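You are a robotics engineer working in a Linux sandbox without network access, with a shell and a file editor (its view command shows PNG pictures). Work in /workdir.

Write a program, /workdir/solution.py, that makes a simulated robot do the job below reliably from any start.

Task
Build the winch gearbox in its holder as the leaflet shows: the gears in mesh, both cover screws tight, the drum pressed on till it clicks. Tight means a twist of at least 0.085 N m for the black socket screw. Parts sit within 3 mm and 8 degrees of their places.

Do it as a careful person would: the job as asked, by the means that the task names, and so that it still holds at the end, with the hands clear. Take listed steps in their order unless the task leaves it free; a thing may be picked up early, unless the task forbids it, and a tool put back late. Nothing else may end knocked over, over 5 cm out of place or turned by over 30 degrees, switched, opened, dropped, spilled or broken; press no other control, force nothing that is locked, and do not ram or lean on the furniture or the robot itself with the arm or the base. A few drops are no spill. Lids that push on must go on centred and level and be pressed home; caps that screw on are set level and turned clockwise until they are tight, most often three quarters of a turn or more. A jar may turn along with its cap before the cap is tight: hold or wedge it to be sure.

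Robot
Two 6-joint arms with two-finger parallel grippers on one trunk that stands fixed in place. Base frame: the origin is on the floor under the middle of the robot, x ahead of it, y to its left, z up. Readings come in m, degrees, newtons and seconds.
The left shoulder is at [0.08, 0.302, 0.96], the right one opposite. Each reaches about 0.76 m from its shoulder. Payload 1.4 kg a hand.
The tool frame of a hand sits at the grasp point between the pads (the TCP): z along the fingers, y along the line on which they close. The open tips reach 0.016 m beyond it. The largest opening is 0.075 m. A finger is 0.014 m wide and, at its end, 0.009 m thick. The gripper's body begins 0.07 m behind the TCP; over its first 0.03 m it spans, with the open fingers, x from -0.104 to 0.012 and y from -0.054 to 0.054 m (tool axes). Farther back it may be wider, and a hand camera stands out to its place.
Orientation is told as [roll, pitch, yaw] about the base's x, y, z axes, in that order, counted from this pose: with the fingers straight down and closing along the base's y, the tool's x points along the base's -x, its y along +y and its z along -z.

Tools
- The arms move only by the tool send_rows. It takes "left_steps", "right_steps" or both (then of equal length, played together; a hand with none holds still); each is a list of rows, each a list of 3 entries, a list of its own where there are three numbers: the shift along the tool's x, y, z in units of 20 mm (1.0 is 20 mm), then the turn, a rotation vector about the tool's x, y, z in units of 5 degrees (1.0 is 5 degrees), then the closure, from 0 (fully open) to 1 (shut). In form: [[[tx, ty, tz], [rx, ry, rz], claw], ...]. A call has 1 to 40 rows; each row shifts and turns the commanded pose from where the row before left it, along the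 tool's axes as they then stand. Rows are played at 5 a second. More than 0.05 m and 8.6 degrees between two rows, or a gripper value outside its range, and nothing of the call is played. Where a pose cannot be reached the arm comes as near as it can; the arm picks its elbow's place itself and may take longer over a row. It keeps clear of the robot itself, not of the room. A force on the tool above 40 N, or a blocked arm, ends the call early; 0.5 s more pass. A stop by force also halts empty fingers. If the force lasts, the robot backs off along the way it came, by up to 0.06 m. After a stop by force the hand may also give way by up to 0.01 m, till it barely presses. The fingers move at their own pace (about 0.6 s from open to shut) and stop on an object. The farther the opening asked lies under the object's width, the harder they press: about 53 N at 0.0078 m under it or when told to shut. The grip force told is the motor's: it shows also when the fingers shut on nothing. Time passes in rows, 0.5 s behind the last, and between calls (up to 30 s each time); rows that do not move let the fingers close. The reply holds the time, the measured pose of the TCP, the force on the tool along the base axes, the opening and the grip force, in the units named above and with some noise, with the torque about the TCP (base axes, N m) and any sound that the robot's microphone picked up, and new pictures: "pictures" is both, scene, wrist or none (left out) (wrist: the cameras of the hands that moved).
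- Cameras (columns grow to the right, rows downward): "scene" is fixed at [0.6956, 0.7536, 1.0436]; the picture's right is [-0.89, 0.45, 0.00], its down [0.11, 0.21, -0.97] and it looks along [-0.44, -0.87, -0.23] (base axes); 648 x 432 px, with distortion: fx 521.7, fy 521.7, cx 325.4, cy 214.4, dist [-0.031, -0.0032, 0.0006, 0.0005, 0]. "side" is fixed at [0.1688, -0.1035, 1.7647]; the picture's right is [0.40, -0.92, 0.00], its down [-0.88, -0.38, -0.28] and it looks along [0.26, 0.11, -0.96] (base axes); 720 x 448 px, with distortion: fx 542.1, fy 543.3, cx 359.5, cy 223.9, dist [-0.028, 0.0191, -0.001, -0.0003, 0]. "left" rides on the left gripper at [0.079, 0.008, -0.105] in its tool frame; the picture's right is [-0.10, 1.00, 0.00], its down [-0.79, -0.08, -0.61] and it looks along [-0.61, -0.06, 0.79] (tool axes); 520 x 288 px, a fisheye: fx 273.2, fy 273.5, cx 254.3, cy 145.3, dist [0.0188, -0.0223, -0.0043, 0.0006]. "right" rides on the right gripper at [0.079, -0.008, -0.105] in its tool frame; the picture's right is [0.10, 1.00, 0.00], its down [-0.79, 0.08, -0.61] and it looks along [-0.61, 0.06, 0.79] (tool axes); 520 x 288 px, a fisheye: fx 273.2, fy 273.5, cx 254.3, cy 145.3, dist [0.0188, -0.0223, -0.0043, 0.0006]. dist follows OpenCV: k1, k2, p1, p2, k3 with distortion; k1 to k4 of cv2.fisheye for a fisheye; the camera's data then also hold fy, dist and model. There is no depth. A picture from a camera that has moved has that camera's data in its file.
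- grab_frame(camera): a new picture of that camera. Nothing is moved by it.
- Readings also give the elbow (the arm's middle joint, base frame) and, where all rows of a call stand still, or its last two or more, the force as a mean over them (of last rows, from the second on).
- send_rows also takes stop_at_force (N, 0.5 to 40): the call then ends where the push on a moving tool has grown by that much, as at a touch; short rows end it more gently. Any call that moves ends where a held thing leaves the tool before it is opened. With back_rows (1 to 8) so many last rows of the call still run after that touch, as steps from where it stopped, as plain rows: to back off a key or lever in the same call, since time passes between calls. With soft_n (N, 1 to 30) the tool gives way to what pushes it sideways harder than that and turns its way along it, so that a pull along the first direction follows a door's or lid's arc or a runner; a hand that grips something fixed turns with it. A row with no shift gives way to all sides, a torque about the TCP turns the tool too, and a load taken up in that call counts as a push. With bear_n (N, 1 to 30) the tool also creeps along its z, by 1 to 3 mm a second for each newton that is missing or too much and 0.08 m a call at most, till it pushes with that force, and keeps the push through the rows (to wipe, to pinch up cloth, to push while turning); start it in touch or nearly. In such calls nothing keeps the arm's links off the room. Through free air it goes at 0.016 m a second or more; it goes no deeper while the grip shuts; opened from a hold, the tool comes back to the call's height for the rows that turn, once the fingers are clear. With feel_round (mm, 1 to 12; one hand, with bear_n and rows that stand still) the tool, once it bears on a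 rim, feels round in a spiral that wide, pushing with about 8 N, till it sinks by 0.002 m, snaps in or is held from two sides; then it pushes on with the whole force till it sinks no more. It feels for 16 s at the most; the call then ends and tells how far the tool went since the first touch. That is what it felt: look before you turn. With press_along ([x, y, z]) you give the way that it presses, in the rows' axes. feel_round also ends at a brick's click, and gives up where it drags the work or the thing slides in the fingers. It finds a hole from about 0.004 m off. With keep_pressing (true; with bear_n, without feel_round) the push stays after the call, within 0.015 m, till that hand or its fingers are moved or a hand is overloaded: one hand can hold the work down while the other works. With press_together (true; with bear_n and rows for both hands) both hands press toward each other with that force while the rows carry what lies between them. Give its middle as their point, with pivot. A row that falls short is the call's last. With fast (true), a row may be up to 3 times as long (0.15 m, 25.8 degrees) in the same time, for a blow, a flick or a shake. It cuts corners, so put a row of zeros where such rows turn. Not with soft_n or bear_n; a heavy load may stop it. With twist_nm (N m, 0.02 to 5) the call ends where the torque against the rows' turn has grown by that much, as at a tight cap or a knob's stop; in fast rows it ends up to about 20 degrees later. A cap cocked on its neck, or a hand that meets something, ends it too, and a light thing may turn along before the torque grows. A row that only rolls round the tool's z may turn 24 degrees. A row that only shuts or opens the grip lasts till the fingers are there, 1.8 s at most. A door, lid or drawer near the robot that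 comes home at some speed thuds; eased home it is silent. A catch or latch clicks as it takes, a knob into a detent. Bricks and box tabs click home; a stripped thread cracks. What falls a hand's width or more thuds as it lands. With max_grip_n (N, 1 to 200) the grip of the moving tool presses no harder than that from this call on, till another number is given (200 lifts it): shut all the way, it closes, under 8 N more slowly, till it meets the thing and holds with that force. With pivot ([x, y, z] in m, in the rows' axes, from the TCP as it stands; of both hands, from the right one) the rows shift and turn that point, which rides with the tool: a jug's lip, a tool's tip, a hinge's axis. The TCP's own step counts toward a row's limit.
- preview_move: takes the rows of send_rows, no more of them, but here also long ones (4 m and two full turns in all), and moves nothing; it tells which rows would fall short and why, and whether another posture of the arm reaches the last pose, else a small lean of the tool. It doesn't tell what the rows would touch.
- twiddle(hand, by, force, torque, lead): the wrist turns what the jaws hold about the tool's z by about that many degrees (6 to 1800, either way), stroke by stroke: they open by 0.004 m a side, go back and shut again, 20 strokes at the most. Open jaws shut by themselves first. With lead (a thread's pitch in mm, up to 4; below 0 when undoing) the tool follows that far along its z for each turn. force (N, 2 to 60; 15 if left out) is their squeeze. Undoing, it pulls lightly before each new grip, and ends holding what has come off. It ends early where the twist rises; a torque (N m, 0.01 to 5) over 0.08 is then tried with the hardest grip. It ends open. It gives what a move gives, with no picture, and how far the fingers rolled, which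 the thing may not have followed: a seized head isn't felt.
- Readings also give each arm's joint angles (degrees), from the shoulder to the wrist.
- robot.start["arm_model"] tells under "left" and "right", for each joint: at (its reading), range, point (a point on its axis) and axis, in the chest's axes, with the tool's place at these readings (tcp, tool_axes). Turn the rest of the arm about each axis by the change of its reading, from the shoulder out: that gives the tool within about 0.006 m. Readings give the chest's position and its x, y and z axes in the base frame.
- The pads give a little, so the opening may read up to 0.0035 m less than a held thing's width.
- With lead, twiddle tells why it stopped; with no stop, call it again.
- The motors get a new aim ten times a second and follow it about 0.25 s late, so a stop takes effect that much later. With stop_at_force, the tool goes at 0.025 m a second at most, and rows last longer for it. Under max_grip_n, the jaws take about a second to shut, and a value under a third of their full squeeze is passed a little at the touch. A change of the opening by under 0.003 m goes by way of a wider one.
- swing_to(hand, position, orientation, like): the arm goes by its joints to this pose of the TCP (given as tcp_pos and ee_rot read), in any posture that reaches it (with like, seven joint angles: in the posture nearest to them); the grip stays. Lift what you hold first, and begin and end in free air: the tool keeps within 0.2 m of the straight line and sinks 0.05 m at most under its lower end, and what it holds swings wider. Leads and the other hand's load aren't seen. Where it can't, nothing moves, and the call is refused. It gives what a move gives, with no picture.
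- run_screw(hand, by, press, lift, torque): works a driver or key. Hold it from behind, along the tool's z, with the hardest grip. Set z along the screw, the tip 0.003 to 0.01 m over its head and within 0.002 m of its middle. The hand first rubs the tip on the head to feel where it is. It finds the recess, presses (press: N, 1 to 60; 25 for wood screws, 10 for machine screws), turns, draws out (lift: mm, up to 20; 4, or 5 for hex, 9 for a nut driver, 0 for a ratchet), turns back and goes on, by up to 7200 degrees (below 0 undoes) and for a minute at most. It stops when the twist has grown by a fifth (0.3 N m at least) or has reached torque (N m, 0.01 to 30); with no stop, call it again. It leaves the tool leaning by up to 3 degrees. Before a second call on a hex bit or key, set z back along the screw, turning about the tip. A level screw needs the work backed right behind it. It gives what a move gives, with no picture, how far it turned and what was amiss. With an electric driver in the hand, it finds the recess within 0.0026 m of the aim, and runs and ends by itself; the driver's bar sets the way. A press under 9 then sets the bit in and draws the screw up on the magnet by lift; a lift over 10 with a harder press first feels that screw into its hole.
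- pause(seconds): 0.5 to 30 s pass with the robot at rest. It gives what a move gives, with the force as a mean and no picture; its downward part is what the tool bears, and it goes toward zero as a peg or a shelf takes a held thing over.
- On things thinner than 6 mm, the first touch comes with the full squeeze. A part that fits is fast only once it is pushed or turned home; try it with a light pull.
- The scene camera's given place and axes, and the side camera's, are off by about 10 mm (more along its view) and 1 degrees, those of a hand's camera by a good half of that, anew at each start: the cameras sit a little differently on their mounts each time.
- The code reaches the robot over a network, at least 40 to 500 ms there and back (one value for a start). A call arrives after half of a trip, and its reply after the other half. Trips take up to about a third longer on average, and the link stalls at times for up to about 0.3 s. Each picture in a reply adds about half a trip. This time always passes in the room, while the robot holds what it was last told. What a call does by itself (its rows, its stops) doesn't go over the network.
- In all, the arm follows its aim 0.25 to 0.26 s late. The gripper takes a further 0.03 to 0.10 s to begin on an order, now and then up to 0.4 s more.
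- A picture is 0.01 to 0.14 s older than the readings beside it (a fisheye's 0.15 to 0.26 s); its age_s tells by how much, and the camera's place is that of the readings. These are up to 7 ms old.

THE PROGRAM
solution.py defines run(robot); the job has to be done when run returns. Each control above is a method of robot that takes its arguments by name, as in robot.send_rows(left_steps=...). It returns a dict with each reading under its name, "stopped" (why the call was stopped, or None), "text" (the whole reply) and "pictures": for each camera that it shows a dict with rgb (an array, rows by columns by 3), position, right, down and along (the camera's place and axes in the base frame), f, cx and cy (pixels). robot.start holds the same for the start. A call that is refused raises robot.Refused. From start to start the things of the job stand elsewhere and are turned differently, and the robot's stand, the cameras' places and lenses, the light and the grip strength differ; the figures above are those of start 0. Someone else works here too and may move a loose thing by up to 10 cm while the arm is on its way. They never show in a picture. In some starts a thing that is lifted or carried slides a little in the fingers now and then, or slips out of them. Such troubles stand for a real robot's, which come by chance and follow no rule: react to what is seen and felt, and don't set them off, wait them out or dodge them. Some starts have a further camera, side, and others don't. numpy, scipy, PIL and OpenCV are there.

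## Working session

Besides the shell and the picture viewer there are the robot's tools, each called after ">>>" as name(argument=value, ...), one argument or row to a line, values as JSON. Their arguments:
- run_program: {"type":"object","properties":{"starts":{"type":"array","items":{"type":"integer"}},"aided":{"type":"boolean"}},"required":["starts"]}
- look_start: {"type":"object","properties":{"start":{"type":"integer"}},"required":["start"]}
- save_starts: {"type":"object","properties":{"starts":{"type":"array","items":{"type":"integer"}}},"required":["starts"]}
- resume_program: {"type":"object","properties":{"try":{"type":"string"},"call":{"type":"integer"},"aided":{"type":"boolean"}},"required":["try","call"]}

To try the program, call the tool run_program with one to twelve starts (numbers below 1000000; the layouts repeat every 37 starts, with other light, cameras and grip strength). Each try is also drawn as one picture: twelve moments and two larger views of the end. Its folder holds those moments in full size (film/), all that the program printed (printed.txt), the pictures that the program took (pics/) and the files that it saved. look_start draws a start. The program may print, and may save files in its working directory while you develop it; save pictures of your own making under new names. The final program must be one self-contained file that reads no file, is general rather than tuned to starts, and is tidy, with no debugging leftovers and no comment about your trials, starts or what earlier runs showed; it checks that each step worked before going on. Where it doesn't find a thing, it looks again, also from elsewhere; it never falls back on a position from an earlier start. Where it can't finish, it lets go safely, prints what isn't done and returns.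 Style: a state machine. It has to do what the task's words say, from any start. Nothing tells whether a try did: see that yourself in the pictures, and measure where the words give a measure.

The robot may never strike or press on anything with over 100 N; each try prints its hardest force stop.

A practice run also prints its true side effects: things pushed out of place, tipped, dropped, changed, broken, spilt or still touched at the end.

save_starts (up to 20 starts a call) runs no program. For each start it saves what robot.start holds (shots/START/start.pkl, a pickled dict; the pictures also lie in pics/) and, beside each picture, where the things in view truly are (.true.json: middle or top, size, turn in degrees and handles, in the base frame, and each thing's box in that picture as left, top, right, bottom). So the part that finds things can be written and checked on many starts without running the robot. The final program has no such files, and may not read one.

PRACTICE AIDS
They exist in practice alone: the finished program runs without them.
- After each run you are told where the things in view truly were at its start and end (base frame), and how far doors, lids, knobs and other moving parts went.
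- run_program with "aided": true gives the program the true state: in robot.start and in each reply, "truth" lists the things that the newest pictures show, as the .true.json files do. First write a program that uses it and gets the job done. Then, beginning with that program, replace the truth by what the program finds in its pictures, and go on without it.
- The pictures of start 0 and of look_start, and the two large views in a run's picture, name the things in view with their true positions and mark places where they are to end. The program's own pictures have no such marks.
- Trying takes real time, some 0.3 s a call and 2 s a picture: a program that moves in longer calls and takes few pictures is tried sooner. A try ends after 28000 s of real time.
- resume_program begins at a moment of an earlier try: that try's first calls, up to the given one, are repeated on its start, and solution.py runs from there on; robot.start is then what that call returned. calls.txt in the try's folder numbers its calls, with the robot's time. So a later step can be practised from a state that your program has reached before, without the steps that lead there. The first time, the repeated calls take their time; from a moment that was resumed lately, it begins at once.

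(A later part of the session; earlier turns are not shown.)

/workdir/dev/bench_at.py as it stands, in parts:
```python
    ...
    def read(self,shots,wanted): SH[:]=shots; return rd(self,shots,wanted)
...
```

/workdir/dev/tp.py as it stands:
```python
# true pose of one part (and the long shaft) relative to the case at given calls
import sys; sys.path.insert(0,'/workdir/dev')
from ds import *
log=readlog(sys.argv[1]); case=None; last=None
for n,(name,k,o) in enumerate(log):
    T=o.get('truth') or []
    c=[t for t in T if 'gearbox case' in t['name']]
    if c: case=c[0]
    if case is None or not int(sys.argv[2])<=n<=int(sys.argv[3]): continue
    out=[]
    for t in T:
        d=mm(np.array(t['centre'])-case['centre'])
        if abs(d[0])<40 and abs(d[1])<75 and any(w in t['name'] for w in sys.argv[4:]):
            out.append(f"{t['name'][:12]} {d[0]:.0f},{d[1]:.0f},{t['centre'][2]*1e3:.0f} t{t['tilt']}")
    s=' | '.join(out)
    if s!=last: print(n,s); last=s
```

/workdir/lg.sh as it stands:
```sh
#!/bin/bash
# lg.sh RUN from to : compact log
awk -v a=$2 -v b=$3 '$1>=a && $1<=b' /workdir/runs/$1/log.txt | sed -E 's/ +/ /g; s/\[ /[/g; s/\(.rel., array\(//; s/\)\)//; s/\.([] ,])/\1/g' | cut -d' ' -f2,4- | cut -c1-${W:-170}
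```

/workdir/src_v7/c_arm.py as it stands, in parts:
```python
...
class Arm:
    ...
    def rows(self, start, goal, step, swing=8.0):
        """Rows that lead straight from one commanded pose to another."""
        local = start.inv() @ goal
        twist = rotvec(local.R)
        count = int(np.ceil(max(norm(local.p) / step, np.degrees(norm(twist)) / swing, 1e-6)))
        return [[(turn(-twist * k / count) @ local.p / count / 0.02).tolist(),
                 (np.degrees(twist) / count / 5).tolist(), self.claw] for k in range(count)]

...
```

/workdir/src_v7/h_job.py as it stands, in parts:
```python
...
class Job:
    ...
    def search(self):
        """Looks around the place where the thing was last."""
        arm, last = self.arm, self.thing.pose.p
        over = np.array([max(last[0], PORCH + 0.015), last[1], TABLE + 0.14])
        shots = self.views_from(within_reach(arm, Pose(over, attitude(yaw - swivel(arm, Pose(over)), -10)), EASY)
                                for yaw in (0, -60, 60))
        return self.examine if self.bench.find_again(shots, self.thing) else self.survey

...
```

```bash
cd /workdir && python3 dev/wig.py 034 035 036 037 038 | cut -c1-170 | awk '{print}' | tail -130
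```

```text
34_78 48 l0 T(-0.0,2.2) 14.5 F1 | T W(1.4,2.8) 13.5 F7 | W(0.7,2.8) 13.1 F6 | 
34_78 53 l0 T(0.8,0.3) 15.0 F2 | T W(1.6,1.3) 13.8 F5 | W(1.3,1.8) 13.6 F7 | 
34_78 58 l0 T(0.0,-1.6) 15.7 F2 | T W(0.4,0.9) 13.5 F3 | W(-0.4,-0.4) 9.5 F2 | s(-0.6,-0.3) 8.3 F0 | 
34_78 81 l25 T(-0.1,1.0) 14.7 F1 | T W(1.2,-0.3) 13.9 F5 | W(1.1,-0.4) 13.5 F6 | 
34_78 86 l25 T(-0.0,-0.1) 8.2 F1 | T T(0.2,0.6) 14.7 F2 | T W(1.2,0.3) 13.7 F6 | W(-0.0,0.6) 8.5 F1 | 
34_79 48 l0 T(1.1,0.4) 14.5 F1 | T W(1.8,0.8) 13.8 F6 | W(1.7,0.6) 13.2 F10 | 
34_79 53 l0 T(0.3,1.5) 14.6 F2 | T W(0.4,1.7) 13.7 F6 | W(0.2,1.8) 13.0 F11 | 
34_79 58 l0 T(0.5,-0.2) 14.5 F1 | T W(-0.0,-0.6) 10.0 F1 | s(0.7,-0.5) 8.2 F2 | 
34_79 75 l-7 T(-0.7,-0.7) 14.5 F0 | T W(-0.3,-0.7) 9.6 F0 | s(-0.9,-0.8) 9.1 F2 | 
34_79 92 l0 T(0.4,1.1) 8.6 F1 | T 
34_83 48 l0 T(0.5,0.3) 14.9 F2 | T W(1.1,0.7) 14.3 F1 | W(1.0,1.2) 13.6 F8 | 
34_83 53 l0 T(0.6,0.1) 8.8 F1 | T T(-0.6,-0.2) 15.9 F2 | T W(0.1,3.4) 14.6 F12 | W(1.4,6.0) 13.9 F15 | 
34_83 74 r20 T(-1.6,1.5) 15.4 F2 | T W(0.2,4.5) 13.9 F12 | W(1.3,7.5) 13.1 F16 | 
34_83 79 r20 T(-0.1,1.4) 14.9 F2 | T W(0.9,4.0) 13.7 F11 | W(1.7,6.6) 12.8 F18 | 
34_83 84 r20 T(0.3,0.6) 14.8 F2 | T W(1.2,3.3) 13.8 F12 | W(1.9,5.4) 13.4 F13 | 
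34_83 89 r20 T(-0.2,0.0) 14.8 F2 | T W(1.3,2.3) 13.6 F11 | W(1.8,5.8) 13.0 F18 | 
34_83 94 r20 T(0.2,-0.4) 14.9 F1 | T W(1.6,1.8) 13.8 F11 | W(1.9,4.8) 13.0 F18 | 
34_83 99 r20 T(0.1,-0.6) 15.0 F2 | T W(1.4,2.1) 13.4 F13 | W(1.9,5.0) 13.0 F18 | 
34_83 104 r20 T(0.8,-1.3) 14.8 F2 | T W(1.6,1.6) 13.5 F12 | W(3.2,4.8) 13.0 F16 | 
34_83 109 r20 T(1.7,0.5) 14.5 F2 | T W(2.7,3.4) 13.5 F10 | W(3.3,5.6) 12.9 F16 | 
34_83 114 r20 T(-0.5,-1.2) 14.6 F2 | T W(0.9,1.2) 13.7 F11 | W(1.6,4.0) 12.9 F13 | 
34_83 119 r20 T(0.1,0.5) 14.7 F3 | T W(0.5,4.0) 13.2 F16 | W(1.8,6.5) 13.0 F17 | 
34_83 124 r20 T(-1.3,0.9) 14.9 F3 | T W(-0.2,4.1) 13.4 F11 | W(0.7,6.5) 12.6 F16 | 
34_83 129 r20 T(1.1,1.0) 14.7 F2 | T W(2.4,3.6) 13.8 F10 | W(2.8,5.6) 13.0 F18 | 
34_83 134 r20 T(0.7,0.1) 14.5 F2 | T W(2.5,2.2) 13.2 F12 | W(3.1,5.1) 12.7 F18 | 
34_83 139 r20 T(1.1,-1.3) 14.5 F2 | T W(1.9,0.7) 13.5 F10 | W(2.7,3.2) 13.1 F14 | 
34_83 144 r20 T(-0.0,1.9) 14.6 F4 | T W(0.9,4.6) 13.2 F13 | W(1.7,7.2) 12.7 F17 | 
34_83 149 r20 T(-1.1,-1.4) 14.6 F4 | T W(0.3,1.0) 13.4 F12 | W(0.8,3.5) 12.6 F19 | 
34_83 154 r20 T(-0.1,-2.5) 14.3 F1 | T W(0.7,0.7) 13.1 F11 | W(2.1,2.7) 12.7 F16 | 
34_83 159 r20 T(-2.0,-0.5) 14.5 F2 | T W(-0.3,1.9) 13.6 F8 | W(-0.3,4.9) 12.9 F16 | 
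34_83 164 r20 T(-0.6,3.9) 14.6 F2 | T W(-0.3,6.8) 13.2 F15 | W(0.8,9.0) 13.0 F13 | 
34_83 185 r0 T(-0.0,1.0) 14.5 F2 | T W(-0.2,-0.3) 8.6 F0 | 
34_83 209 l0 T(0.1,1.8) 16.0 F0 | T W(-0.7,2.9) 14.8 F3 | W(-0.1,4.1) 14.7 F8 | 
34_83 214 l0 T(-0.3,1.3) 15.8 F0 | T W(-0.5,2.8) 15.0 F2 | W(-0.9,4.2) 14.5 F5 | 
34_83 219 l0 T(0.6,0.4) 20.2 F0 | T T(-1.2,1.9) 15.8 F4 | T W(-0.7,-1.3) 10.5 F0 | s(-0.4,-0.7) 8.5 F1 | 
34_85 48 l0 T(0.1,0.2) 15.2 F1 | T W(-0.3,-0.2) 10.5 F1 | s(-0.5,-0.2) 8.6 F1 | 
34_85 65 l-7 T(-0.5,-0.4) 14.6 F2 | T W(0.6,0.5) 8.8 F1 | 
34_85 81 l0 T(0.2,0.7) 14.7 F2 | T W(0.6,1.5) 13.7 F7 | W(-0.4,1.6) 13.3 F8 | 
34_85 86 l0 T(0.3,-0.1) 14.8 F3 | T W(-0.3,2.0) 13.7 F7 | W(-0.6,2.1) 13.4 F10 | 
34_85 91 l0 T(0.1,0.5) 8.2 F1 | T 
35_76 48 l0 T(1.2,0.6) 15.1 F3 | T W(1.1,0.8) 14.2 F8 | W(1.1,0.7) 13.9 F12 | 
35_76 53 l0 T(0.9,0.6) 8.8 F2 | T T(-1.3,-0.6) 14.7 F0 | T W(-2.7,-2.5) 13.9 F5 | W(-2.8,-2.3) 13.6 F8 | 
35_76 74 l-14 T(-2.1,-3.2) 15.4 F0 | T W(-2.9,-3.3) 14.4 F5 | W(-3.1,-3.2) 14.0 F7 | 
35_76 79 l-14 T(-0.4,-1.1) 15.5 F1 | T W(-1.7,-1.6) 14.8 F6 | W(-2.0,-2.1) 14.1 F7 | 
35_76 84 l-14 T(-1.3,-0.7) 15.3 F-0 | T W(-2.1,-0.9) 14.7 F4 | W(-2.7,-1.6) 13.8 F6 | 
35_76 89 l-14 T(-0.6,-0.2) 16.2 F2 | T W(-1.6,-0.4) 14.5 F4 | W(-0.0,-0.1) 9.5 F0 | s(-0.5,-0.2) 9.7 F2 | 
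35_76 111 l4 T(-0.1,-0.6) 14.2 F1 | T W(0.6,-0.9) 9.1 F-1 | 
35_77 48 l0 T(0.0,1.3) 14.7 F2 | T W(0.1,1.3) 13.6 F7 | W(0.2,1.6) 13.2 F9 | 
35_77 53 l0 T(-1.3,1.1) 15.9 F2 | T W(-0.4,-0.9) 10.9 F-0 | s(-0.5,-0.0) 8.8 F2 | 
35_77 71 l0 T(-1.0,-0.2) 15.0 F2 | T W(-0.3,-0.2) 9.1 F-0 | 
35_77 87 l25 T(1.2,0.7) 15.7 F1 t5 | T W(1.0,-2.2) 14.7 F8 t4 | W(0.5,-2.9) 13.9 F12 t4 | 
35_77 92 l25 T(-0.7,-0.8) 14.3 F2 t6 | T W(-0.8,-2.2) 9.3 F1 t5 | s(-0.7,-2.0) 9.0 F2 t5 | 
35_81 48 l0 T(0.8,1.1) 15.4 F2 | T W(1.6,1.8) 14.0 F6 | W(0.8,1.7) 13.3 F12 t3 | 
35_81 53 l0 T(0.0,0.4) 8.7 F2 | T T(-0.0,1.4) 14.6 F3 | T W(-0.1,0.4) 13.5 F9 t4 | W(-0.9,-0.6) 8.9 F3 t8 | 
35_81 87 l20 T(-1.0,0.9) 14.7 F2 | T W(-1.5,-0.7) 9.2 F0 | 
35_84 48 l0 T(1.5,1.3) 14.9 F1 | T W(1.4,1.1) 14.1 F8 | W(1.4,1.8) 13.5 F12 | 
35_84 53 l0 T(0.1,0.6) 8.6 F2 | T T(0.8,-0.0) 14.5 F2 | T W(0.4,-0.2) 10.0 F-1 | s(0.1,-0.4) 8.2 F2 | 
35_84 89 l15 T(-0.2,0.1) 8.5 F2 | T 
36_16 48 l0 T(0.3,0.6) 14.9 F2 | T W(0.3,-0.2) 10.0 F0 | s(0.3,0.1) 8.5 F2 | 
36_16 66 r8 T(0.4,-1.2) 14.9 F1 | T W(0.8,-0.0) 10.1 F-0 | s(0.4,-0.5) 8.9 F2 | 
36_16 86 l25 T(0.6,0.9) 8.7 F2 | T 
36_23 48 l0 T(0.6,0.2) 14.8 F1 | T W(0.7,1.7) 13.6 F7 | W(0.8,1.9) 13.2 F10 | 
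36_23 53 l0 T(1.5,-0.1) 14.5 F2 | T W(0.5,-0.0) 9.6 F0 | s(0.2,-0.4) 8.1 F3 | 
36_23 70 l8 T(-0.4,0.5) 14.7 F2 | T W(-0.9,1.3) 13.8 F6 | W(-0.5,1.5) 13.5 F8 | 
36_23 75 l8 T(0.3,-0.3) 8.6 F2 | T T(-0.1,1.3) 14.8 F1 | T W(-1.1,1.2) 9.3 F-1 | s(-1.1,-0.1) 8.6 F0 | 
36_27 48 l0 T(0.9,0.3) 14.6 F1 | T W(1.6,1.1) 13.8 F5 | W(0.6,1.7) 13.4 F8 | 
36_27 53 l0 T(0.4,-0.1) 15.3 F1 | T W(-0.0,-0.4) 11.3 F1 | s(0.1,-0.1) 8.6 F1 | 
36_27 72 r8 T(-0.6,-0.6) 15.9 F2 | T W(-0.4,-0.5) 14.1 F9 | W(0.2,0.6) 8.9 F2 | 
36_27 90 l8 T(0.7,0.7) 14.5 F2 | T W(0.9,1.3) 13.6 F6 | W(0.8,0.5) 12.9 F7 | 
36_27 95 l8 T(0.2,0.1) 14.2 F2 | T W(-0.3,0.1) 8.3 F0 | 
36_8 48 l0 T(0.9,1.4) 14.8 F2 | T W(1.3,2.1) 13.9 F11 | W(0.8,2.6) 13.7 F14 | 
36_8 53 l0 T(0.4,0.4) 8.8 F3 | T T(-1.8,-1.0) 15.1 F1 | T W(-1.5,-2.3) 14.0 F16 | W(-1.5,-0.9) 9.1 F5 t6 | 
36_8 96 l8 T(1.2,0.4) 14.7 F2 | T W(1.2,1.0) 13.8 F10 | W(0.5,1.0) 13.4 F15 | 
36_8 101 l8 T(0.3,-0.1) 14.6 F2 | T W(-0.4,0.1) 13.6 F12 | W(-0.6,0.4) 8.5 F2 t3 | 
37_15 48 l0 T(1.2,1.6) 14.6 F2 | T W(1.0,1.9) 13.4 F6 | W(0.9,1.9) 12.9 F8 | 
37_15 53 l0 T(-0.2,0.4) 14.6 F1 | T W(-0.5,1.7) 13.7 F8 | W(0.1,1.2) 12.6 F8 t5 | 
37_15 58 l0 T(0.2,0.8) 14.4 F1 t4 | T W(0.3,-0.4) 9.3 F0 t4 | s(0.4,-0.6) 9.2 F2 t4 | 
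37_15 75 l12 T(0.0,0.5) 14.8 F2 | T W(0.5,0.3) 9.2 F-0 | 
37_27 48 l0 T(1.1,0.1) 16.0 F0 | T W(1.9,0.7) 14.7 F6 | W(1.9,1.1) 14.1 F8 | 
37_27 55 l0 T(1.5,-0.2) 15.8 F1 | T W(1.7,1.6) 14.8 F7 | W(1.7,2.4) 14.3 F7 | 
37_27 60 l0 T(0.1,1.1) 14.2 F1 | T W(-0.7,-0.6) 9.4 F0 | s(-0.7,-0.3) 8.2 F2 | 
37_27 79 r8 T(0.1,-1.3) 8.3 F1 | T T(0.4,0.2) 14.4 F3 | T W(1.1,0.7) 13.4 F6 | W(1.0,-0.3) 13.6 F9 | 
37_27 100 l8 T(-0.6,0.8) 14.4 F2 | T W(0.5,0.8) 13.2 F5 | W(0.9,1.1) 12.8 F8 | 
37_27 105 l8 T(1.3,-0.6) 14.9 F1 | T W(0.5,-0.3) 9.8 F0 | s(0.4,-0.4) 8.6 F2 | 
37_8 48 l0 T(0.7,0.9) 14.9 F2 | T W(0.9,0.8) 14.0 F11 | W(1.1,1.3) 13.7 F15 | 
37_8 53 l0 T(0.8,-0.8) 14.9 F2 | T W(1.0,-0.7) 10.6 F0 | s(0.7,-0.8) 8.7 F3 | 
37_8 70 l25 T(0.2,0.3) 14.8 F3 | T W(-0.7,-2.0) 13.8 F16 | W(-0.5,-0.6) 8.6 F3 t5 | 
37_8 89 l-8 T(-0.5,0.1) 12.2 F-1 | T T(0.5,-0.2) 7.7 F6 | T 
38_15 48 l0 T(0.9,1.7) 15.5 F0 | T W(0.7,1.7) 13.9 F4 | W(0.9,1.8) 13.7 F11 | 
38_15 55 l0 T(0.5,0.3) 15.2 F1 | T W(-0.2,-0.4) 11.3 F-0 | s(-0.1,-0.6) 8.8 F1 | 
38_15 72 l12 T(-0.9,0.3) 14.3 F3 | T W(-0.1,-0.0) 9.4 F1 | s(-0.2,0.8) 8.4 F1 | 
38_15 100 r8 T(1.3,-0.9) 15.0 F1 | T W(0.5,-0.4) 9.6 F-0 | s(0.6,-0.6) 8.8 F2 | 
38_25 50 l0 T(-0.7,1.5) 14.6 F2 | T W(0.3,0.3) 9.8 F2 | s(0.6,0.6) 8.4 F1 | 
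38_25 67 l8 T(0.9,0.1) 14.9 F2 | T W(0.0,-1.4) 13.6 F6 | W(-0.6,-0.0) 9.0 F0 t3 | 
38_25 84 l20 T(-0.5,-0.5) 14.3 F3 | T W(0.0,-1.9) 8.8 F1 | 
38_27 48 l0 T(-0.0,0.6) 14.5 F0 | T W(0.5,0.6) 10.0 F-0 | s(0.3,0.7) 8.9 F1 | 
38_27 83 r-8 T(0.3,-0.1) 15.2 F1 | T W(-0.2,0.3) 9.6 F-1 | s(-0.6,0.3) 9.1 F2 | 
38_27 101 l8 T(0.3,1.9) 15.9 F2 | T W(0.0,0.6) 9.0 F0 | 
38_38 48 l0 T(0.7,0.3) 14.7 F1 | T W(1.3,1.1) 14.1 F8 | W(1.3,1.6) 13.3 F8 | 
38_38 53 l0 T(-0.2,0.1) 14.8 F1 | T W(1.4,0.6) 14.0 F8 | W(1.5,1.4) 13.4 F8 | 
38_38 58 l0 T(0.1,-0.5) 16.0 F3 | T W(0.2,-0.4) 11.2 F1 | s(0.1,-0.9) 9.1 F2 | 
38_38 91 r8 T(0.8,-0.7) 14.8 F2 | T W(0.4,-0.7) 9.4 F1 | s(0.4,-0.3) 9.0 F4 | 
38_38 108 r20 T(1.2,2.7) 14.0 F3 t25 | T PIVOT
38_38 411 r12 T(0.5,-0.1) 20.9 F2 t9 | T T(0.9,-0.6) 20.7 F3 t9 | T W(-0.3,-0.3) 18.2 F6 t9 | W(-0.1,-0.2) 13.4 F-0 | 
38_38 417 r12 T(-0.0,0.6) 15.0 F1 | T W(-0.0,1.4) 13.9 F6 | W(0.1,1.0) 13.6 F9 | 
38_38 422 r12 T(-1.9,-2.1) 16.0 F2 | T W(-0.9,-0.3) 14.2 F7 | W(-0.6,0.1) 13.3 F8 | 
38_38 427 r12 T(-1.7,-0.7) 14.5 F1 | T W(-1.7,-1.0) 13.6 F6 | W(-0.6,-1.1) 8.7 F1 | 
38_54 52 l8 T(0.2,0.4) 17.2 F-1 | T W(0.2,-0.1) 12.5 F-1 | s(0.1,0.4) 9.3 F-1 | 
38_58 48 l0 T(0.2,1.6) 15.0 F2 | T W(0.1,2.2) 14.0 F7 | W(0.2,2.6) 13.7 F9 | 
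38_58 53 l0 T(0.9,0.1) 15.0 F2 | T W(1.0,2.4) 14.2 F6 | W(0.5,2.3) 13.8 F8 | 
38_58 58 l0 T(0.4,0.2) 15.2 F2 | T W(0.3,-0.0) 10.4 F1 | s(0.3,0.0) 9.0 F2 | 
38_58 77 l25 T(-0.3,-0.1) 8.7 F1 | T T(1.3,0.1) 15.8 F2 | T W(2.1,0.3) 14.9 F6 | W(1.2,0.3) 14.4 F10 | 
38_58 110 l8 T(-0.1,-0.1) 8.2 F1 | T 
38_65 50 l0 T(1.3,0.6) 14.9 F2 | T W(0.3,-0.4) 9.8 F1 | s(-0.0,-0.2) 8.6 F2 | 
38_65 69 l4 T(0.9,0.7) 16.1 F1 | T W(-1.0,-0.8) 14.7 F13 | W(-1.7,-0.9) 14.5 F15 | 
38_65 76 l4 T(-1.4,-0.3) 16.1 F2 | T W(-2.0,-1.1) 15.1 F13 | W(-1.8,-1.3) 14.5 F19 | 
38_65 81 l4 T(-0.7,-1.2) 16.4 F1 | T W(-1.4,-0.9) 15.2 F14 | W(-2.1,-1.3) 14.8 F16 | 
38_65 86 l4 T(-1.8,-0.4) 9.9 F2 | T 
38_72 50 l0 T(0.6,0.8) 15.6 F1 | T W(0.3,2.0) 14.5 F14 | W(1.0,-1.2) 10.8 F10 t20 | PIVOT
```

```bash
cd /workdir && grep -n "TROUBLE" runs/038_start58/log.txt | head -5; n=$(grep "== thread pinion" runs/038_start58/log.txt | head -1 | awk '{print $1}'); W=130 ./lg.sh 038_start58 $((n-9)) $((n+110)) | grep -v "hover\|likeness" | cut -c1-110 | head -85;  python3 dev/tp.py 038_start58 $n $((n+100)) pinion short | cut -c1-200 | head -30
```

```text
411: 272  696.7 !! TROUBLE the pinion does not go in
203 look inspect [0.5 0.8 -0.4] 
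203 see_case [380.3 -0.1 740 ] d [-0 0 0 -0 0 0] share 0.52 
203 inspect [380.6 7.6 762.6] d [0.3 0.3 0 0.2 -0.3 1.1] share 0.54 ([0.381, 0.009, 0.771], 0, -152.0)
203 == choose pinion
203 plan pinion [379.5 321.6 740 ] left (0, 15, 0) 25.00 goal [380.3 37.9 761.5] -84 step 7.65 tilt 15
203 == approach pinion
204 go_toward move 26 [377.7 321.5 784.5] F [-1 -0 1] w 24.20 
205 look approach [1.1 -1.3 2.7] 
205 see_thing [377.7 319.8 740 ] d [0 0 0 -1.7 -1.8 -0 ] share 0.63 ([0.378, 0.32, 0.749], 0, 11.0)
205 == grip pinion
206 descend move 4 [375.7 319.9 774.1] F [-1 1 2] w 24.20 
207 look grip [-0.2 0.9 0.1] 
207 see_thing [377.7 319.9 740 ] d [0 0 0 -0 0.1 -0 ] share 0.46 ([0.378, 0.32, 0.749], 0, 11.0)
208 descend move 3 [376.3 320.3 767.4] F [0 0 1] w 24.20 
209 close_on set_opening 2 [376.7 320.6 767.4] F [-2 0 2] w 9.20 
210 look close_on [-0.2 0.2 -0.4] 
210 close_on [376.8 320.3 740 ] d [0.1 0 -0 -1 -0.5 -0 ] share 0.46 ([0.378, 0.32, 0.749], 0, 12.0)
210 == carry pinion
211 go_toward move 25 [0.8, 1.8, 66.7] F [-0 -0 1] w 9.20 
212 look carry [-0.1 -0.6 0.1] 
212 see_case [380.3 0.1 740 ] d [-0 0 -0 -0.1 0.1 0 ] share 0.53 
212 == thread pinion
214 look thread [0.2 0.2 -0.3] [1 0.9 54.2]
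215 passes sink touch 5 [2.7, 0.5, 51 ] F [1 0 0] w 9.20 STOP 
217 look thread [0.1 -0.3 0.1] [1.1 -0.2 55.4]
218 passes sink touch 6 [2.4, -1.4, 50.6] F [-3 2 1] w 9.20 STOP 
220 look thread [0.1 0.1 -0.1] [-0.4 0.1 53.9]
221 passes sink touch 5 [1.8, -1.5, 49.8] F [-0 0 7] w 9.20 
223 look thread [-0.3 -0.1 0.2] [1.8 -2.3 55.8]
224 passes sink touch 6 [3.2, -3 , 50.9] F [-4 2 1] w 9.20 STOP 
226 look thread [0.4 -0.1 0 ] [0.1 -1.9 55.4]
227 passes sink touch 6 [2.1, -2.6, 49.7] F [-1 1 7] w 9.20 
229 look thread [-0.4 0.3 -0.2] [1.1 0 54 ]
230 passes sink touch 5 [2.6, -1 , 49.4] F [-1 0 7] w 9.20 
232 look thread [0.2 -0.1 0.2] [2.9 -1.4 54.9]
233 passes sink touch 6 [4.9, -2.7, 49.4] F [-0 1 9] w 9.20 
235 look thread [-0.1 0 -0.1] [2.3 -0.9 53.8]
236 passes sink touch 5 [3.9, -1.7, 49.8] F [-0 0 6] w 9.20 
238 look thread [0.1 0.2 -0.3] [3.5 -5.4 54 ]
239 passes sink touch 5 [6.4, -6.3, 49.5] F [1 -2 7] w 9.10 
241 look thread [-0 -0.6 0.4] [4.2 -3.9 54.9]
242 passes sink touch 6 [5.3, -5.1, 49.8] F [-0 0 7] w 9.10 
244 look thread [0.1 0 -0.3] [3.3 -0.8 53.9]
245 passes sink touch 5 [5 , -2.2, 49.6] F [2 -1 6] w 9.10 
247 look thread [-0.3 0.3 0.4] [5 -2.9 55.7]
248 passes sink touch 6 [6.5, -4.5, 49.7] F [-0 -1 9] w 9.10 
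250 look thread [0.1 -0.6 -0.2] [4.7 -4.3 54.5]
251 passes sink touch 6 [5.9, -5 , 50.1] F [1 -2 8] w 9.10 
253 look thread [0.1 0.3 0.2] [4.3 -3.7 54.5]
254 passes sink touch 6 [5.5, -4.8, 49.8] F [-2 1 6] w 8.90 
256 look thread [-0.1 0.4 -0.1] [4 -3.6 54.8]
257 passes sink touch 6 [5.7, -4.8, 50.8] F [0 -0 4] w 8.90 STOP 
259 look thread [0.1 -0.2 -0.1] [3.2 -3 54.8]
260 passes sink touch 6 [4.6, -4.6, 49.7] F [-2 2 6] w 8.90 
262 look thread [-0.2 0.1 0.1] [3.5 -2.2 54.1]
263 passes sink touch 5 [4.6, -3 , 49.9] F [-0 -0 7] w 8.90 
265 look thread [0.1 0.3 -0.3] [4.1 0.1 53.2]
266 passes sink touch 5 [5.7, -1.1, 49.8] F [2 -0 5] w 8.90 
268 look thread [0.1 -0.4 0.5] [5.4 -1.3 56.2]
269 passes sink touch 7 [6.6, -3.6, 50.8] F [-0 0 1] w 8.90 STOP 
271 look thread [-0.1 0.2 -0.1] [3.9 -1.5 54.9]
272 passes sink touch 6 [5.3, -1.6, 51 ] F [-3 2 0] w 8.90 STOP 
272 !! TROUBLE the pinion does not go in
272 == recover pinion
272 == put_aside pinion
272 == carry pinion
273 go_toward move 27 [441 178.4 755.8] F [0 -1 2] w 8.90 
273 == set_down pinion
274 set_down sink touch 15 [440.5 178.5 738.8] F [2 -1 3] w 8.90 STOP 
275 let_go set_opening 2 [440.6 178.4 739 ] F [0 -0 0] w 17.90 
275 == examine pinion
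276 go_toward move 16 [438.3 180.9 813 ] F [-1 0 0] w 75.00 
277 look views_from [-0.3 -1 1.4] 
278 go_toward move 16 [437 177.9 812.7] F [-1 0 2] w 75.00 
279 look views_from [-0.1 -0.4 2 ] 
279 see_thing [442.2 178.3 740 ] d [0 0 0 -0.5 0.3 0 ] share 0.61 ([0.442, 0.178, 0.749], 0, 2.0)
279 see_thing [442.2 178.1 740 ] d [0 0 0 0 -0.1 -0 ] share 0.58 ([0.442, 0.178, 0.749], 0, 2.0)
279 found pinion [442.3 178.2 749 ] 0 0 ([0.442, 0.178, 0.749], 0, 2.0) choose
279 == choose pinion
279 plan pinion [442.3 178.2 740 ] left (-12, 15, 0) 25.00 goal [380.3 38.1 761.5] -84 step 7.65 tilt 15
279 == approach pinion
280 go_toward move 14 [441.3 178.8 785.3] F [-0 -0 1] w 25.30 
281 look approach [0.4 -0.6 1.5] 
281 see_thing [442 178.2 740 ] d [0 0 0 -0.2 0 0 ] share 0.47 ([0.442, 0.178, 0.749], 0, 2.0)
281 == grip pinion
212 short steel  1,38,769 t0 | short steel  1,9,770 t1 | white pinion 2,38,815 t1
213 short steel  1,38,769 t0 | short steel  1,9,770 t1 | white pinion 2,37,804 t0
214 short steel  1,38,769 t0 | short steel  1,9,770 t1 | white pinion 2,38,804 t0
215 short steel  1,38,769 t0 | short steel  1,8,769 t0 | white pinion 3,37,800 t0
216 short steel  1,38,769 t0 | short steel  1,8,769 t0 | white pinion 2,37,805 t0
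218 short steel  1,38,769 t1 | short steel  1,8,769 t0 | white pinion 3,36,800 t0
219 short steel  0,38,769 t0 | short steel  1,8,769 t0 | white pinion 0,37,803 t1
221 short steel  1,38,769 t2 | short steel  1,8,769 t0 | white pinion 3,35,800 t1
222 short steel  1,38,769 t0 | short steel  1,8,769 t0 | white pinion 2,35,805 t0
224 short steel  0,38,769 t0 | short steel  1,8,769 t0 | white pinion 4,34,800 t1
225 short steel  0,38,769 t0 | short steel  1,8,769 t0 | white pinion 1,35,805 t1
227 short steel  1,37,769 t3 | short steel  1,8,769 t0 | white pinion 3,34,800 t0
228 short steel  0,38,769 t0 | short steel  1,8,769 t0 | white pinion 2,37,804 t1
229 short steel  0,38,769 t0 | short steel  1,8,769 t0 | white pinion 2,37,803 t1
230 short steel  1,37,769 t2 | short steel  1,8,769 t0 | white pinion 4,36,800 t0
231 short steel  0,38,769 t0 | short steel  1,8,769 t0 | white pinion 4,35,804 t0
233 short steel  1,37,769 t3 | short steel  1,8,769 t0 | white pinion 6,34,800 t1
234 short steel  0,38,769 t0 | short steel  1,8,769 t0 | white pinion 3,36,803 t1
236 short steel  1,37,769 t2 | short steel  1,8,769 t0 | white pinion 5,35,800 t0
237 short steel  0,38,769 t0 | short steel  1,8,769 t0 | white pinion 4,31,804 t0
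238 short steel  0,38,769 t0 | short steel  1,8,769 t0 | white pinion 4,32,803 t0
239 short steel  2,37,769 t4 | short steel  1,8,769 t0 | white pinion 7,30,800 t1
240 short steel  0,38,769 t0 | short steel  1,8,769 t0 | white pinion 5,33,804 t0
242 short steel  1,37,769 t3 | short steel  1,8,769 t0 | white pinion 6,32,800 t0
243 short steel  0,38,769 t0 | short steel  1,8,769 t0 | white pinion 4,36,803 t0
245 short steel  1,37,769 t3 | short steel  1,8,769 t0 | white pinion 6,35,800 t0
246 short steel  0,38,769 t0 | short steel  1,8,769 t0 | white pinion 6,34,805 t0
248 short steel  1,37,769 t3 | short steel  1,8,769 t0 | white pinion 8,32,800 t1
249 short steel  0,38,769 t0 | short steel  1,8,769 t0 | white pinion 5,33,804 t0
251 short steel  1,37,769 t2 | short steel  1,8,769 t0 | white pinion 7,32,800 t0
```

```bash
cd /workdir && cat dev/hunts.py; cat > dev/inhand.py <<'E'
import sys,glob,re,numpy as np,collections
R=collections.defaultdict(list)
num=r'-?[\d.]+'
for run in sorted(sum((glob.glob(f'/workdir/runs/{r}_start*') for r in sys.argv[1:]),[])):
    Ls=open(run+'/log.txt').read().split('\n'); kind=None; sh=[]; rows=[]
    for l in Ls:
        m=re.search(r'plan ([a-z ]+) \[.* (left|right) \((\S+), (\S+), ',l)
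        if m: kind=m.group(1); yaw=float(m.group(3)); tilt=float(m.group(4))
        m=re.search(r'(see_thing|close_on) \[([^\]]*)\] d \[([^\]]*)\] share (\S+) .*\(\[([^\]]*)\], (\d+)',l)
        if m and kind:
            p=np.array(m.group(2).split(),float); d=np.array(m.group(3).split(),float)[3:]; t=np.array(eval(m.group(5)))*1e3
            if m.group(1)=='see_thing':
                if float(m.group(4))>.5 and np.abs(p-t)[:2].max()<25: sh.append((p-t)[:2])
                last=p
            elif p[2]<742: rows.append((kind,yaw,tilt,p,d,float(m.group(4)),t,last))
    if not sh: continue
    s=np.median(sh,0)
    for kind,yaw,tilt,p,d,share,t,last in rows:
        h=np.array([np.cos(np.radians(yaw)),np.sin(np.radians(yaw))])
        e=((p-t)[:2]-s)@h
        if abs(e)<5: R[kind].append((e,e-d[:2]@h,share,d[:2]@h,tilt,((last-t)[:2]-s)@h))
for k,v in R.items():
    v=np.array(v)
    for lo,hi in((0,.45),(.45,.55),(.55,1)):
        w=v[(v[:,2]>lo)&(v[:,2]<=hi)]
        if len(w): print(f'{k:12} {lo}-{hi} n={len(w):3} measured {w[:,0].mean():5.2f}+-{w[:,0].std():.2f} prior {w[:,1].mean():5.2f}+-{w[:,1].std():.2f} seen {w[:,5].mean():5.2f}+-{w[:,5].std():.2f} d {w[:,3].mean():5.2f}+-{w[:,3].std():.2f}')
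E
python3 dev/inhand.py 034 035 036 037 038
```

```text
import sys,re,glob
kinds=sys.argv[2].split(',') if len(sys.argv)>2 else None
for f in sorted(glob.glob(f'/workdir/runs/{sys.argv[1]}*/log.txt')):
    print(f.split('/')[-2]); cur=None; plan=''; on=False
    num=lambda s:[float(v) for v in re.findall(r'-?\d+\.?\d*',s)]
    for l in open(f):
        if ' plan ' in l: m=re.search(r'(left|right) \((.*?)\).*\] (-?\d+) ',l); plan=f"{m[1][0]} t{l.split()[-1]} y{m[3]}" if m else ''
        if '== thread' in l:
            kind=l.split('thread')[1].strip(); on=not kinds or any(k in kind for k in kinds); cur=f'  {l.split()[0]:>4} {kind[:11]:11} {plan:11}'
        elif cur and '==' in l:
            if on: print(cur,'->',l.split('==')[1].split()[0])
            cur=None
        elif cur and 'look thread' in l:
            v=num(l.split(']')[1]) if l.count(']')>1 else None
            if v: cur+=f' | {v[0]:+.1f},{v[1]:+.1f}'
        elif cur and 'touch' in l and 'thread' in l:
            v=num(re.search(r'\[(.*?)\]',l)[1]); cur+=f' >{v[0]:+.1f},{v[1]:+.1f},{v[2]:.0f}'
bush         0-0.45 n= 15 measured -0.15+-0.64 prior -0.16+-0.50 seen -0.20+-0.45 d  0.01+-0.59
bush         0.45-0.55 n= 28 measured  0.26+-0.71 prior  0.14+-0.63 seen  0.14+-0.65 d  0.12+-0.31
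bush         0.55-1 n= 28 measured  0.09+-0.48 prior -0.02+-0.47 seen -0.04+-0.58 d  0.11+-0.20
orange gear  0-0.45 n=  2 measured -0.15+-0.16 prior  0.04+-0.03 seen  0.07+-0.09 d -0.18+-0.13
orange gear  0.45-0.55 n=  1 measured  0.41+-0.00 prior  0.17+-0.00 seen  0.97+-0.00 d  0.24+-0.00
orange gear  0.55-1 n= 19 measured -0.26+-0.47 prior -0.30+-0.46 seen -0.34+-0.45 d  0.05+-0.19
pinion       0-0.45 n= 10 measured -1.07+-0.88 prior -0.82+-1.53 seen -1.09+-1.65 d -0.25+-0.92
pinion       0.45-0.55 n=  7 measured -0.69+-0.65 prior -0.32+-0.51 seen -0.52+-0.56 d -0.37+-0.47
pinion       0.55-1 n=  7 measured  0.79+-1.50 prior  0.40+-1.50 seen  0.28+-1.46 d  0.39+-0.28
blue gear    0-0.45 n=  1 measured  2.11+-0.00 prior  2.05+-0.00 seen  1.38+-0.00 d  0.06+-0.00
blue gear    0.45-0.55 n=  1 measured  0.22+-0.00 prior  0.31+-0.00 seen  0.27+-0.00 d -0.09+-0.00
blue gear    0.55-1 n= 18 measured -0.05+-0.46 prior -0.22+-0.49 seen -0.35+-0.47 d  0.18+-0.53
cover        0.55-1 n=  6 measured -0.09+-0.20 prior  0.03+-0.22 seen -0.31+-0.52 d -0.12+-0.13
drum         0-0.45 n=  1 measured -0.23+-0.00 prior -0.76+-0.00 seen -1.10+-0.00 d  0.53+-0.00
drum         0.45-0.55 n=  3 measured  0.53+-0.39 prior  0.43+-0.39 seen  0.39+-0.34 d  0.10+-0.01
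drum         0.55-1 n=  8 measured  0.53+-0.50 prior  0.24+-0.45 seen  0.09+-0.56 d  0.29+-0.18
```

```bash
cd /workdir && cat > dev/seen.py <<'E'
import sys,glob,re,numpy as np,collections
R=collections.defaultdict(list)
for run in sorted(sum((glob.glob(f'/workdir/runs/{r}_start*') for r in sys.argv[2:]),[])):
    Ls=open(run+'/log.txt').read().split('\n'); kind=None; sh=[]; rows=[]; state=''
    for l in Ls:
        m=re.search(r'== (\w+)',l)
        if m: state=m.group(1)
        m=re.search(r'plan ([a-z ]+) \[.* (left|right) \((\S+), (\S+), ',l)
        if m: kind=m.group(1); yaw=float(m.group(3)); tilt=float(m.group(4)); blind='BLIND' in l
        m=re.search(r'^ *(\d+) .*(see_thing) \[([^\]]*)\] d \[([^\]]*)\] share (\S+) .*\(\[([^\]]*)\], (\d+)',l)
        if m and kind:
            p=np.array(m.group(3).split(),float); t=np.array(eval(m.group(6)))*1e3
            if float(m.group(5))>.5 and np.abs(p-t)[:2].max()<25: sh.append((p-t)[:2])
            if state=='grip': rows.append((kind,yaw,tilt,p,float(m.group(5)),t,m.group(1)))
    if not sh: continue
    s=np.median(sh,0)
    for kind,yaw,tilt,p,share,t,n in rows:
        h=np.array([[np.cos(np.radians(yaw)),np.sin(np.radians(yaw))],[-np.sin(np.radians(yaw)),np.cos(np.radians(yaw))]])
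        e=h@((p-t)[:2]-s); R[kind].append((*e,share,tilt,run[-11:].replace('_start','_')+':'+n))
for k,v in R.items():
    a=np.array([w[:3] for w in v]); print(f'{k:12} n={len(a)} along {a[:,0].mean():.2f}+-{a[:,0].std():.2f} across {a[:,1].mean():.2f}+-{a[:,1].std():.2f} share {a[:,2].mean():.2f}',*[f'({w[0]:.1f},{w[1]:.1f} s{w[2]:.2f} t{w[3]:.0f} {w[4]})' for w in v if np.hypot(*w[:2])>float(sys.argv[1])])
E
python3 dev/seen.py 1.3 034 035 036 037 038; python3 dev/hunts.py 038 spacer,orange,pinion,blue,cover,drum | cut -c1-200
```

```text
bush         n=74 along -0.10+-0.72 across -0.13+-0.90 share 0.58 (-2.6,0.3 s0.31 t40 037_15:144) (1.7,-4.1 s0.60 t0 038_27:40) (0.8,-4.5 s0.61 t-8 038_27:75) (2.3,-3.9 s0.70 t8 038_27:93) (-1.6,-0.9 s0.30 t12 038_38:265) (-3.4,0.9 s0.27 t12 038_38:358)
spacer       n=21 along -0.07+-1.12 across -0.02+-0.56 share 0.54 (-4.8,-1.9 s0.60 t8 038_27:160)
orange gear  n=21 along -0.23+-0.42 across -0.39+-0.97 share 0.83 (-1.3,-4.5 s0.71 t-4 038_27:177)
pinion       n=25 along -0.28+-1.39 across -0.24+-1.04 share 0.56 (-2.8,0.1 s0.38 t40 036_27:192) (-3.7,-0.5 s0.26 t40 037_27:200) (-1.7,-5.1 s0.54 t40 038_27:195) (4.8,0.2 s0.51 t15 038_27:206)
blue gear    n=20 along -0.01+-0.49 across -0.22+-1.21 share 0.76 (-1.5,-5.2 s0.83 t-4 038_27:228)
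cover        n=26 along 0.13+-2.67 across 0.72+-1.44 share 0.61 (3.8,3.2 s0.23 t45 034_83:417) (9.9,6.3 s0.55 t0 034_83:428) (-2.3,1.0 s0.69 t30 035_77:299) (-2.9,0.2 s0.65 t8 035_81:251) (-3.1,0.1 s0.58 t8 035_84:218) (2.8,2.5 s0.71 t47 036_16:256) (1.0,2.4 s0.48 t8 036_27:257) (-3.2,0.6 s0.71 t0 038_15:249) (-5.3,-0.3 s0.70 t-4 038_27:246) (1.0,1.8 s0.29 t4 038_38:592)
screw        n=31 along 0.00+-0.83 across -0.26+-1.09 share 0.64 (2.0,0.0 s0.58 t47 036_16:317) (1.6,0.0 s0.43 t40 036_23:283) (-1.0,-4.9 s0.62 t8 038_27:264) (-3.4,-3.7 s0.69 t20 038_27:351)
drum         n=12 along 0.23+-0.33 across -0.06+-0.19 share 0.63
038_start15
   169 spacer      l t15 y-84  | +0.1,-0.2 -> seat
   187 orange gear r t4 y96    | +0.9,-1.3 -> seat
   206 pinion      r t0 y84    | -0.5,-0.6 | +0.7,+0.1 -> seat
   233 blue gear   r t4 y72    | +0.9,-1.9 | +0.3,-0.9 -> seat
   254 cover       r t0 y90    | +0.6,+0.5 -> seat
   403 drum        r t4 y36    | -0.5,-0.6 | -0.3,+0.1 -> press
038_start25
   196 spacer      l t15 y12   | +0.2,+0.5 -> seat
   213 orange gear l t8 y-84   | +1.4,+0.4 -> seat
   241 pinion      l t15 y-96  | +0.1,+0.2 -> seat
   265 blue gear   l t15 y-60  | -0.1,+0.4 -> seat
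   324 cover       l t4 y90    | +0.8,+1.6 -> seat
   508 drum        l t8 y-24   | -0.2,-0.1 | +1.2,+0.2 -> press
038_start27
   165 spacer      r t8 y24    | -0.5,+0.0 -> seat
   182 orange gear r t-4 y84   | +0.0,+0.3 -> seat
   211 pinion      l t15 y-84  | +0.8,+1.4 | -0.2,+1.1 -> seat
   233 blue gear   r t-4 y72   | -0.6,-0.8 -> seat
   251 cover       r t-4 y90   | +1.0,+0.0 -> seat
038_start38
   492 spacer      l t8 y0     | +1.1,+0.8 -> seat
   511 orange gear r t0 y96    | +0.1,+0.7 -> seat
   530 pinion      l t15 y-84  | +0.2,-0.3 -> seat
   568 blue gear   r t8 y72    | -0.9,+0.2 | -0.7,-1.8 | +1.6,-0.4 | -0.5,+0.6 -> seat
   597 cover       r t4 y90    | +1.2,-0.4 -> seat
038_start54
038_start58
   170 spacer      l t15 y-84  | +1.0,-0.7 -> seat
   187 orange gear l t4 y-84   | -0.2,+3.7 | +0.4,+2.2 | -1.7,+0.5 | -0.4,+1.9 -> seat
   212 pinion      l t15 y-84  | +1.0,+0.9 | +1.1,-0.2 | -0.4,+0.1 | +1.8,-2.3 | +0.1,-1.9 | +1.1,+0.0 | +2.9,-1.4 | +2.3,-0.9 | +3.5,-5.4 | +4.2,-3.9 | +3.3,-0.8 | +5.0,-2.9 | +4.7,-4.3 | +4.3,-3.7 |
   288 pinion      l t15 y-84  | +0.9,+1.5 | +1.0,-2.1 -> seat
   313 blue gear   r t4 y72    | +1.8,-1.8 | +0.0,-1.1 -> seat
   355 cover       r t8 y90    | -2.5,-0.4 -> seat
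   502 drum        r t4 y36    | +1.1,+0.7 -> press
038_start65
038_start72
```

```bash
cd /workdir && grep "TROUBLE\|  plan \|   found\|== finish" runs/038_start27/log.txt | sed -E 's/ +/ /g' | awk '$1>225' | cut -c1-190 | head -70
```

```text
 242 645.7 plan cover [ 522.9 -222.3 750. ] right (90, -4, 0) 68.00 goal [319.7 -99.5 782. ] 90 step 9.11 tilt -4
 260 686.2 plan screw [ 296.2 -245.5 740. ] right (12, 8, 0) 24.00 goal [319.8 -41.5 782. ] 48 step 10.30 tilt 8
 277 725.7 plan screw [ 509.9 -156. 740. ] right (-84, 8, 0) 24.00 goal [ 319.5 -157.6 782. ] 24 step 7.87 BLIND tilt 8
 281 745.4 !! TROUBLE the screw is not where it was
 314 846.8 found screw [300.9 -40.8 792.8] -27 75 ([0.304, -0.038, 0.796], 0, -53.0) choose
 314 846.8 plan screw [307.8 -44.4 790.7] right (0, 20, 0) 24.00 goal [433. 3. 741.3] 120 ASIDE 2.52 BLIND tilt -28
 331 907.9 found screw [439.3 -2.6 744.8] -61 75 ([0.449, -0.003, 0.744], 75, 165.0) choose
 331 907.9 plan screw [443.1 -9.4 742.7] left (0, 47, 0) 24.00 goal [441. 91. 740.] -105 ASIDE 4.04 BLIND tilt -28
 346 954.9 found screw [438.4 93.3 748. ] 0 0 ([0.448, 0.093, 0.748], 0, 90.0) choose
 346 954.9 plan screw [438.4 93.3 740. ] right (48, 20, 0) 24.00 goal [ 319.5 -157.6 782. ] 24 step 9.30 tilt 20
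 355 981.6 !! TROUBLE the part has slipped out of the fingers
 362 1003.3 found screw [406.3 20.6 744.8] 74 75 ([0.415, 0.019, 0.744], 75, -63.0) examine
 367 1024.7 found screw [405.2 19.2 744.8] 69 75 ([0.415, 0.019, 0.744], 75, -63.0) choose
 367 1024.7 plan screw [407.9 26.4 742.7] right (0, 25, 0) 24.00 goal [433. 3. 741.] 120 ASIDE 3.09 BLIND tilt -28
 382 1076.6 found screw [440.3 -4.2 744.8] 120 75 ([0.45, -0.004, 0.744], 75, -107.0) choose
 382 1076.6 plan screw [436.5 2.4 742.7] right (0, 8, 0) 24.00 goal [433. 3. 742.7] 45 ASIDE 2.22 BLIND tilt 8
 396 1117.4 found screw [427.3 -2.9 744.8] 46 75 ([0.437, -0.003, 0.744], 75, 179.0) choose
 396 1117.4 plan screw [432.7 2.7 742.7] right (0, 25, 0) 24.00 goal [433. 3. 741.] 120 ASIDE 3.18 BLIND tilt -28
 411 1163.5 found screw [436.1 -10.2 744.8] 117 75 ([0.446, -0.01, 0.744], 75, -16.0) choose
 411 1163.5 plan screw [432.5 -3.4 742.7] right (0, 8, 0) 24.00 goal [433. -5. 742.7] 45 ASIDE 2.24 BLIND tilt 8
 425 1203.2 found screw [427.5 -11.7 744.8] 46 75 ([0.438, -0.011, 0.744], 75, -88.0) choose
 425 1203.2 plan screw [432.9 -6.2 742.7] right (0, 25, 0) 24.00 goal [433. -5. 741.] 120 ASIDE 3.18 BLIND tilt -28
 440 1249.7 found screw [441.8 -12. 744.8] 125 75 ([0.452, -0.012, 0.744], 76, -133.0) choose
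 440 1249.7 plan screw [437.4 -5.6 742.7] right (0, 8, 0) 24.00 goal [433. -5. 742.7] 45 ASIDE 2.18 BLIND tilt 8
 454 1288.3 found screw [427.2 -10.7 744.8] 45 75 ([0.437, -0.011, 0.744], 76, 148.0) choose
 454 1288.3 plan screw [432.7 -5.2 742.7] right (0, 25, 0) 24.00 goal [433. -5. 741.] 120 ASIDE 3.18 BLIND tilt -28
 469 1334.3 found screw [443.3 -11.2 744.8] 127 75 ([0.453, -0.011, 0.744], 76, -147.0) choose
 469 1334.3 plan screw [438.7 -5. 742.7] right (0, 8, 0) 24.00 goal [433. -5. 742.7] 45 ASIDE 2.17 BLIND tilt 8
 483 1375.8 found screw [426.1 -11.4 744.8] 47 75 ([0.436, -0.011, 0.744], 76, 132.0) choose
 483 1375.8 plan screw [431.4 -5.8 742.7] right (0, 25, 0) 24.00 goal [433. -5. 741.] 120 ASIDE 3.18 BLIND tilt -28
 498 1422.0 found screw [443.1 -12.7 744.8] 120 75 ([0.453, -0.013, 0.744], 75, 167.0) choose
 498 1422.0 plan screw [439.2 -6. 742.7] right (0, 8, 0) 24.00 goal [433. -5. 742.7] 45 ASIDE 2.21 BLIND tilt 8
 512 1461.7 found screw [427.1 -10.1 744.8] 46 75 ([0.437, -0.01, 0.744], 75, 93.0) choose
 512 1461.7 plan screw [432.4 -4.6 742.7] right (0, 25, 0) 24.00 goal [433. -5. 741.] 120 ASIDE 3.18 BLIND tilt -28
 527 1508.2 found screw [444. -10.9 744.8] 133 75 ([0.454, -0.011, 0.744], 76, 48.0) choose
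 527 1508.2 plan screw [438.8 -5.2 742.7] right (0, 8, 0) 24.00 goal [433. -5. 742.7] 45 ASIDE 2.12 BLIND tilt 8
 541 1549.2 found screw [427. -9.6 744.8] 47 75 ([0.437, -0.01, 0.744], 76, -39.0) choose
 541 1549.2 plan screw [432.2 -3.9 742.7] right (0, 25, 0) 24.00 goal [433. -5. 741.] 120 ASIDE 3.18 BLIND tilt -28
 556 1594.1 found screw [432. -16.8 744.8] 110 75 ([0.442, -0.017, 0.744], 75, 156.0) choose
 556 1594.1 plan screw [429.4 -9.5 742.7] right (0, 8, 0) 24.00 goal [433. -5. 742.7] 45 ASIDE 2.28 BLIND tilt 8
 570 1634.2 found screw [427.5 -9.7 744.8] 44 75 ([0.437, -0.01, 0.744], 75, 91.0) choose
 570 1634.2 plan screw [433.1 -4.3 742.7] right (0, 25, 0) 24.00 goal [433. -5. 741.] 120 ASIDE 3.18 BLIND tilt -28
 585 1680.2 found screw [439.7 -14.1 744.8] 115 75 ([0.45, -0.014, 0.744], 75, 163.0) choose
 585 1680.2 == finish screw
```

```bash
cd /workdir && grep "TROUBLE\|STOP.*40\|force" runs/038_start25/log.txt | sed -E 's/ +/ /g' | cut -c1-260 | head; cat runs/038_start25/printed.txt | tail
```

```text
 90 252.1 !! TROUBLE the short shaft is not where it was
 288 804.3 !! TROUBLE the cover is not where it was
 429 1253.6 tighten twist 50 [480.9 156.3 806.4] F [ 0. -0. 1.] w 7.90 STOP ('T', 0.0, -40) 
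 439 1282.3 STOP stopped in row 1 (left hand): the force on the tool passed its limit at 40 N (the readings are from after the stop); the
 439 1282.3 run_down move 14 [488.1 36.1 803.9] F [-27. 18. 6.] w 15.80 STOP ('T', -0.04, -61) stops so far: 1, the hardest at 40 N
 439 1282.3 !! TROUBLE the fingers stand 16 mm apart on the screw
 453 1329.8 !! TROUBLE the fingers stand 0 mm apart on the screw
 461 1350.7 !! TROUBLE the part has slipped out of the fingers
 493 1462.2 tighten twist 35 [479.1 41.4 808.1] F [-0. -0. 0.] w 7.90 STOP ('T', 0.06, -107) stops so far: 1, the hardest at 40 N
 496 1470.8 tighten twist 35 [479.4 40.8 807.7] F [-6. 3. -0.] w 7.50 STOP ('T', 0.0, -106) stops so far: 1, the hardest at 40 N
approach: the short shaft is not where it was
approach: the cover is not where it was
run_down: the fingers stand 16 mm apart on the screw
run_down: the fingers stand 0 mm apart on the screw
run_down: the part has slipped out of the fingers
```

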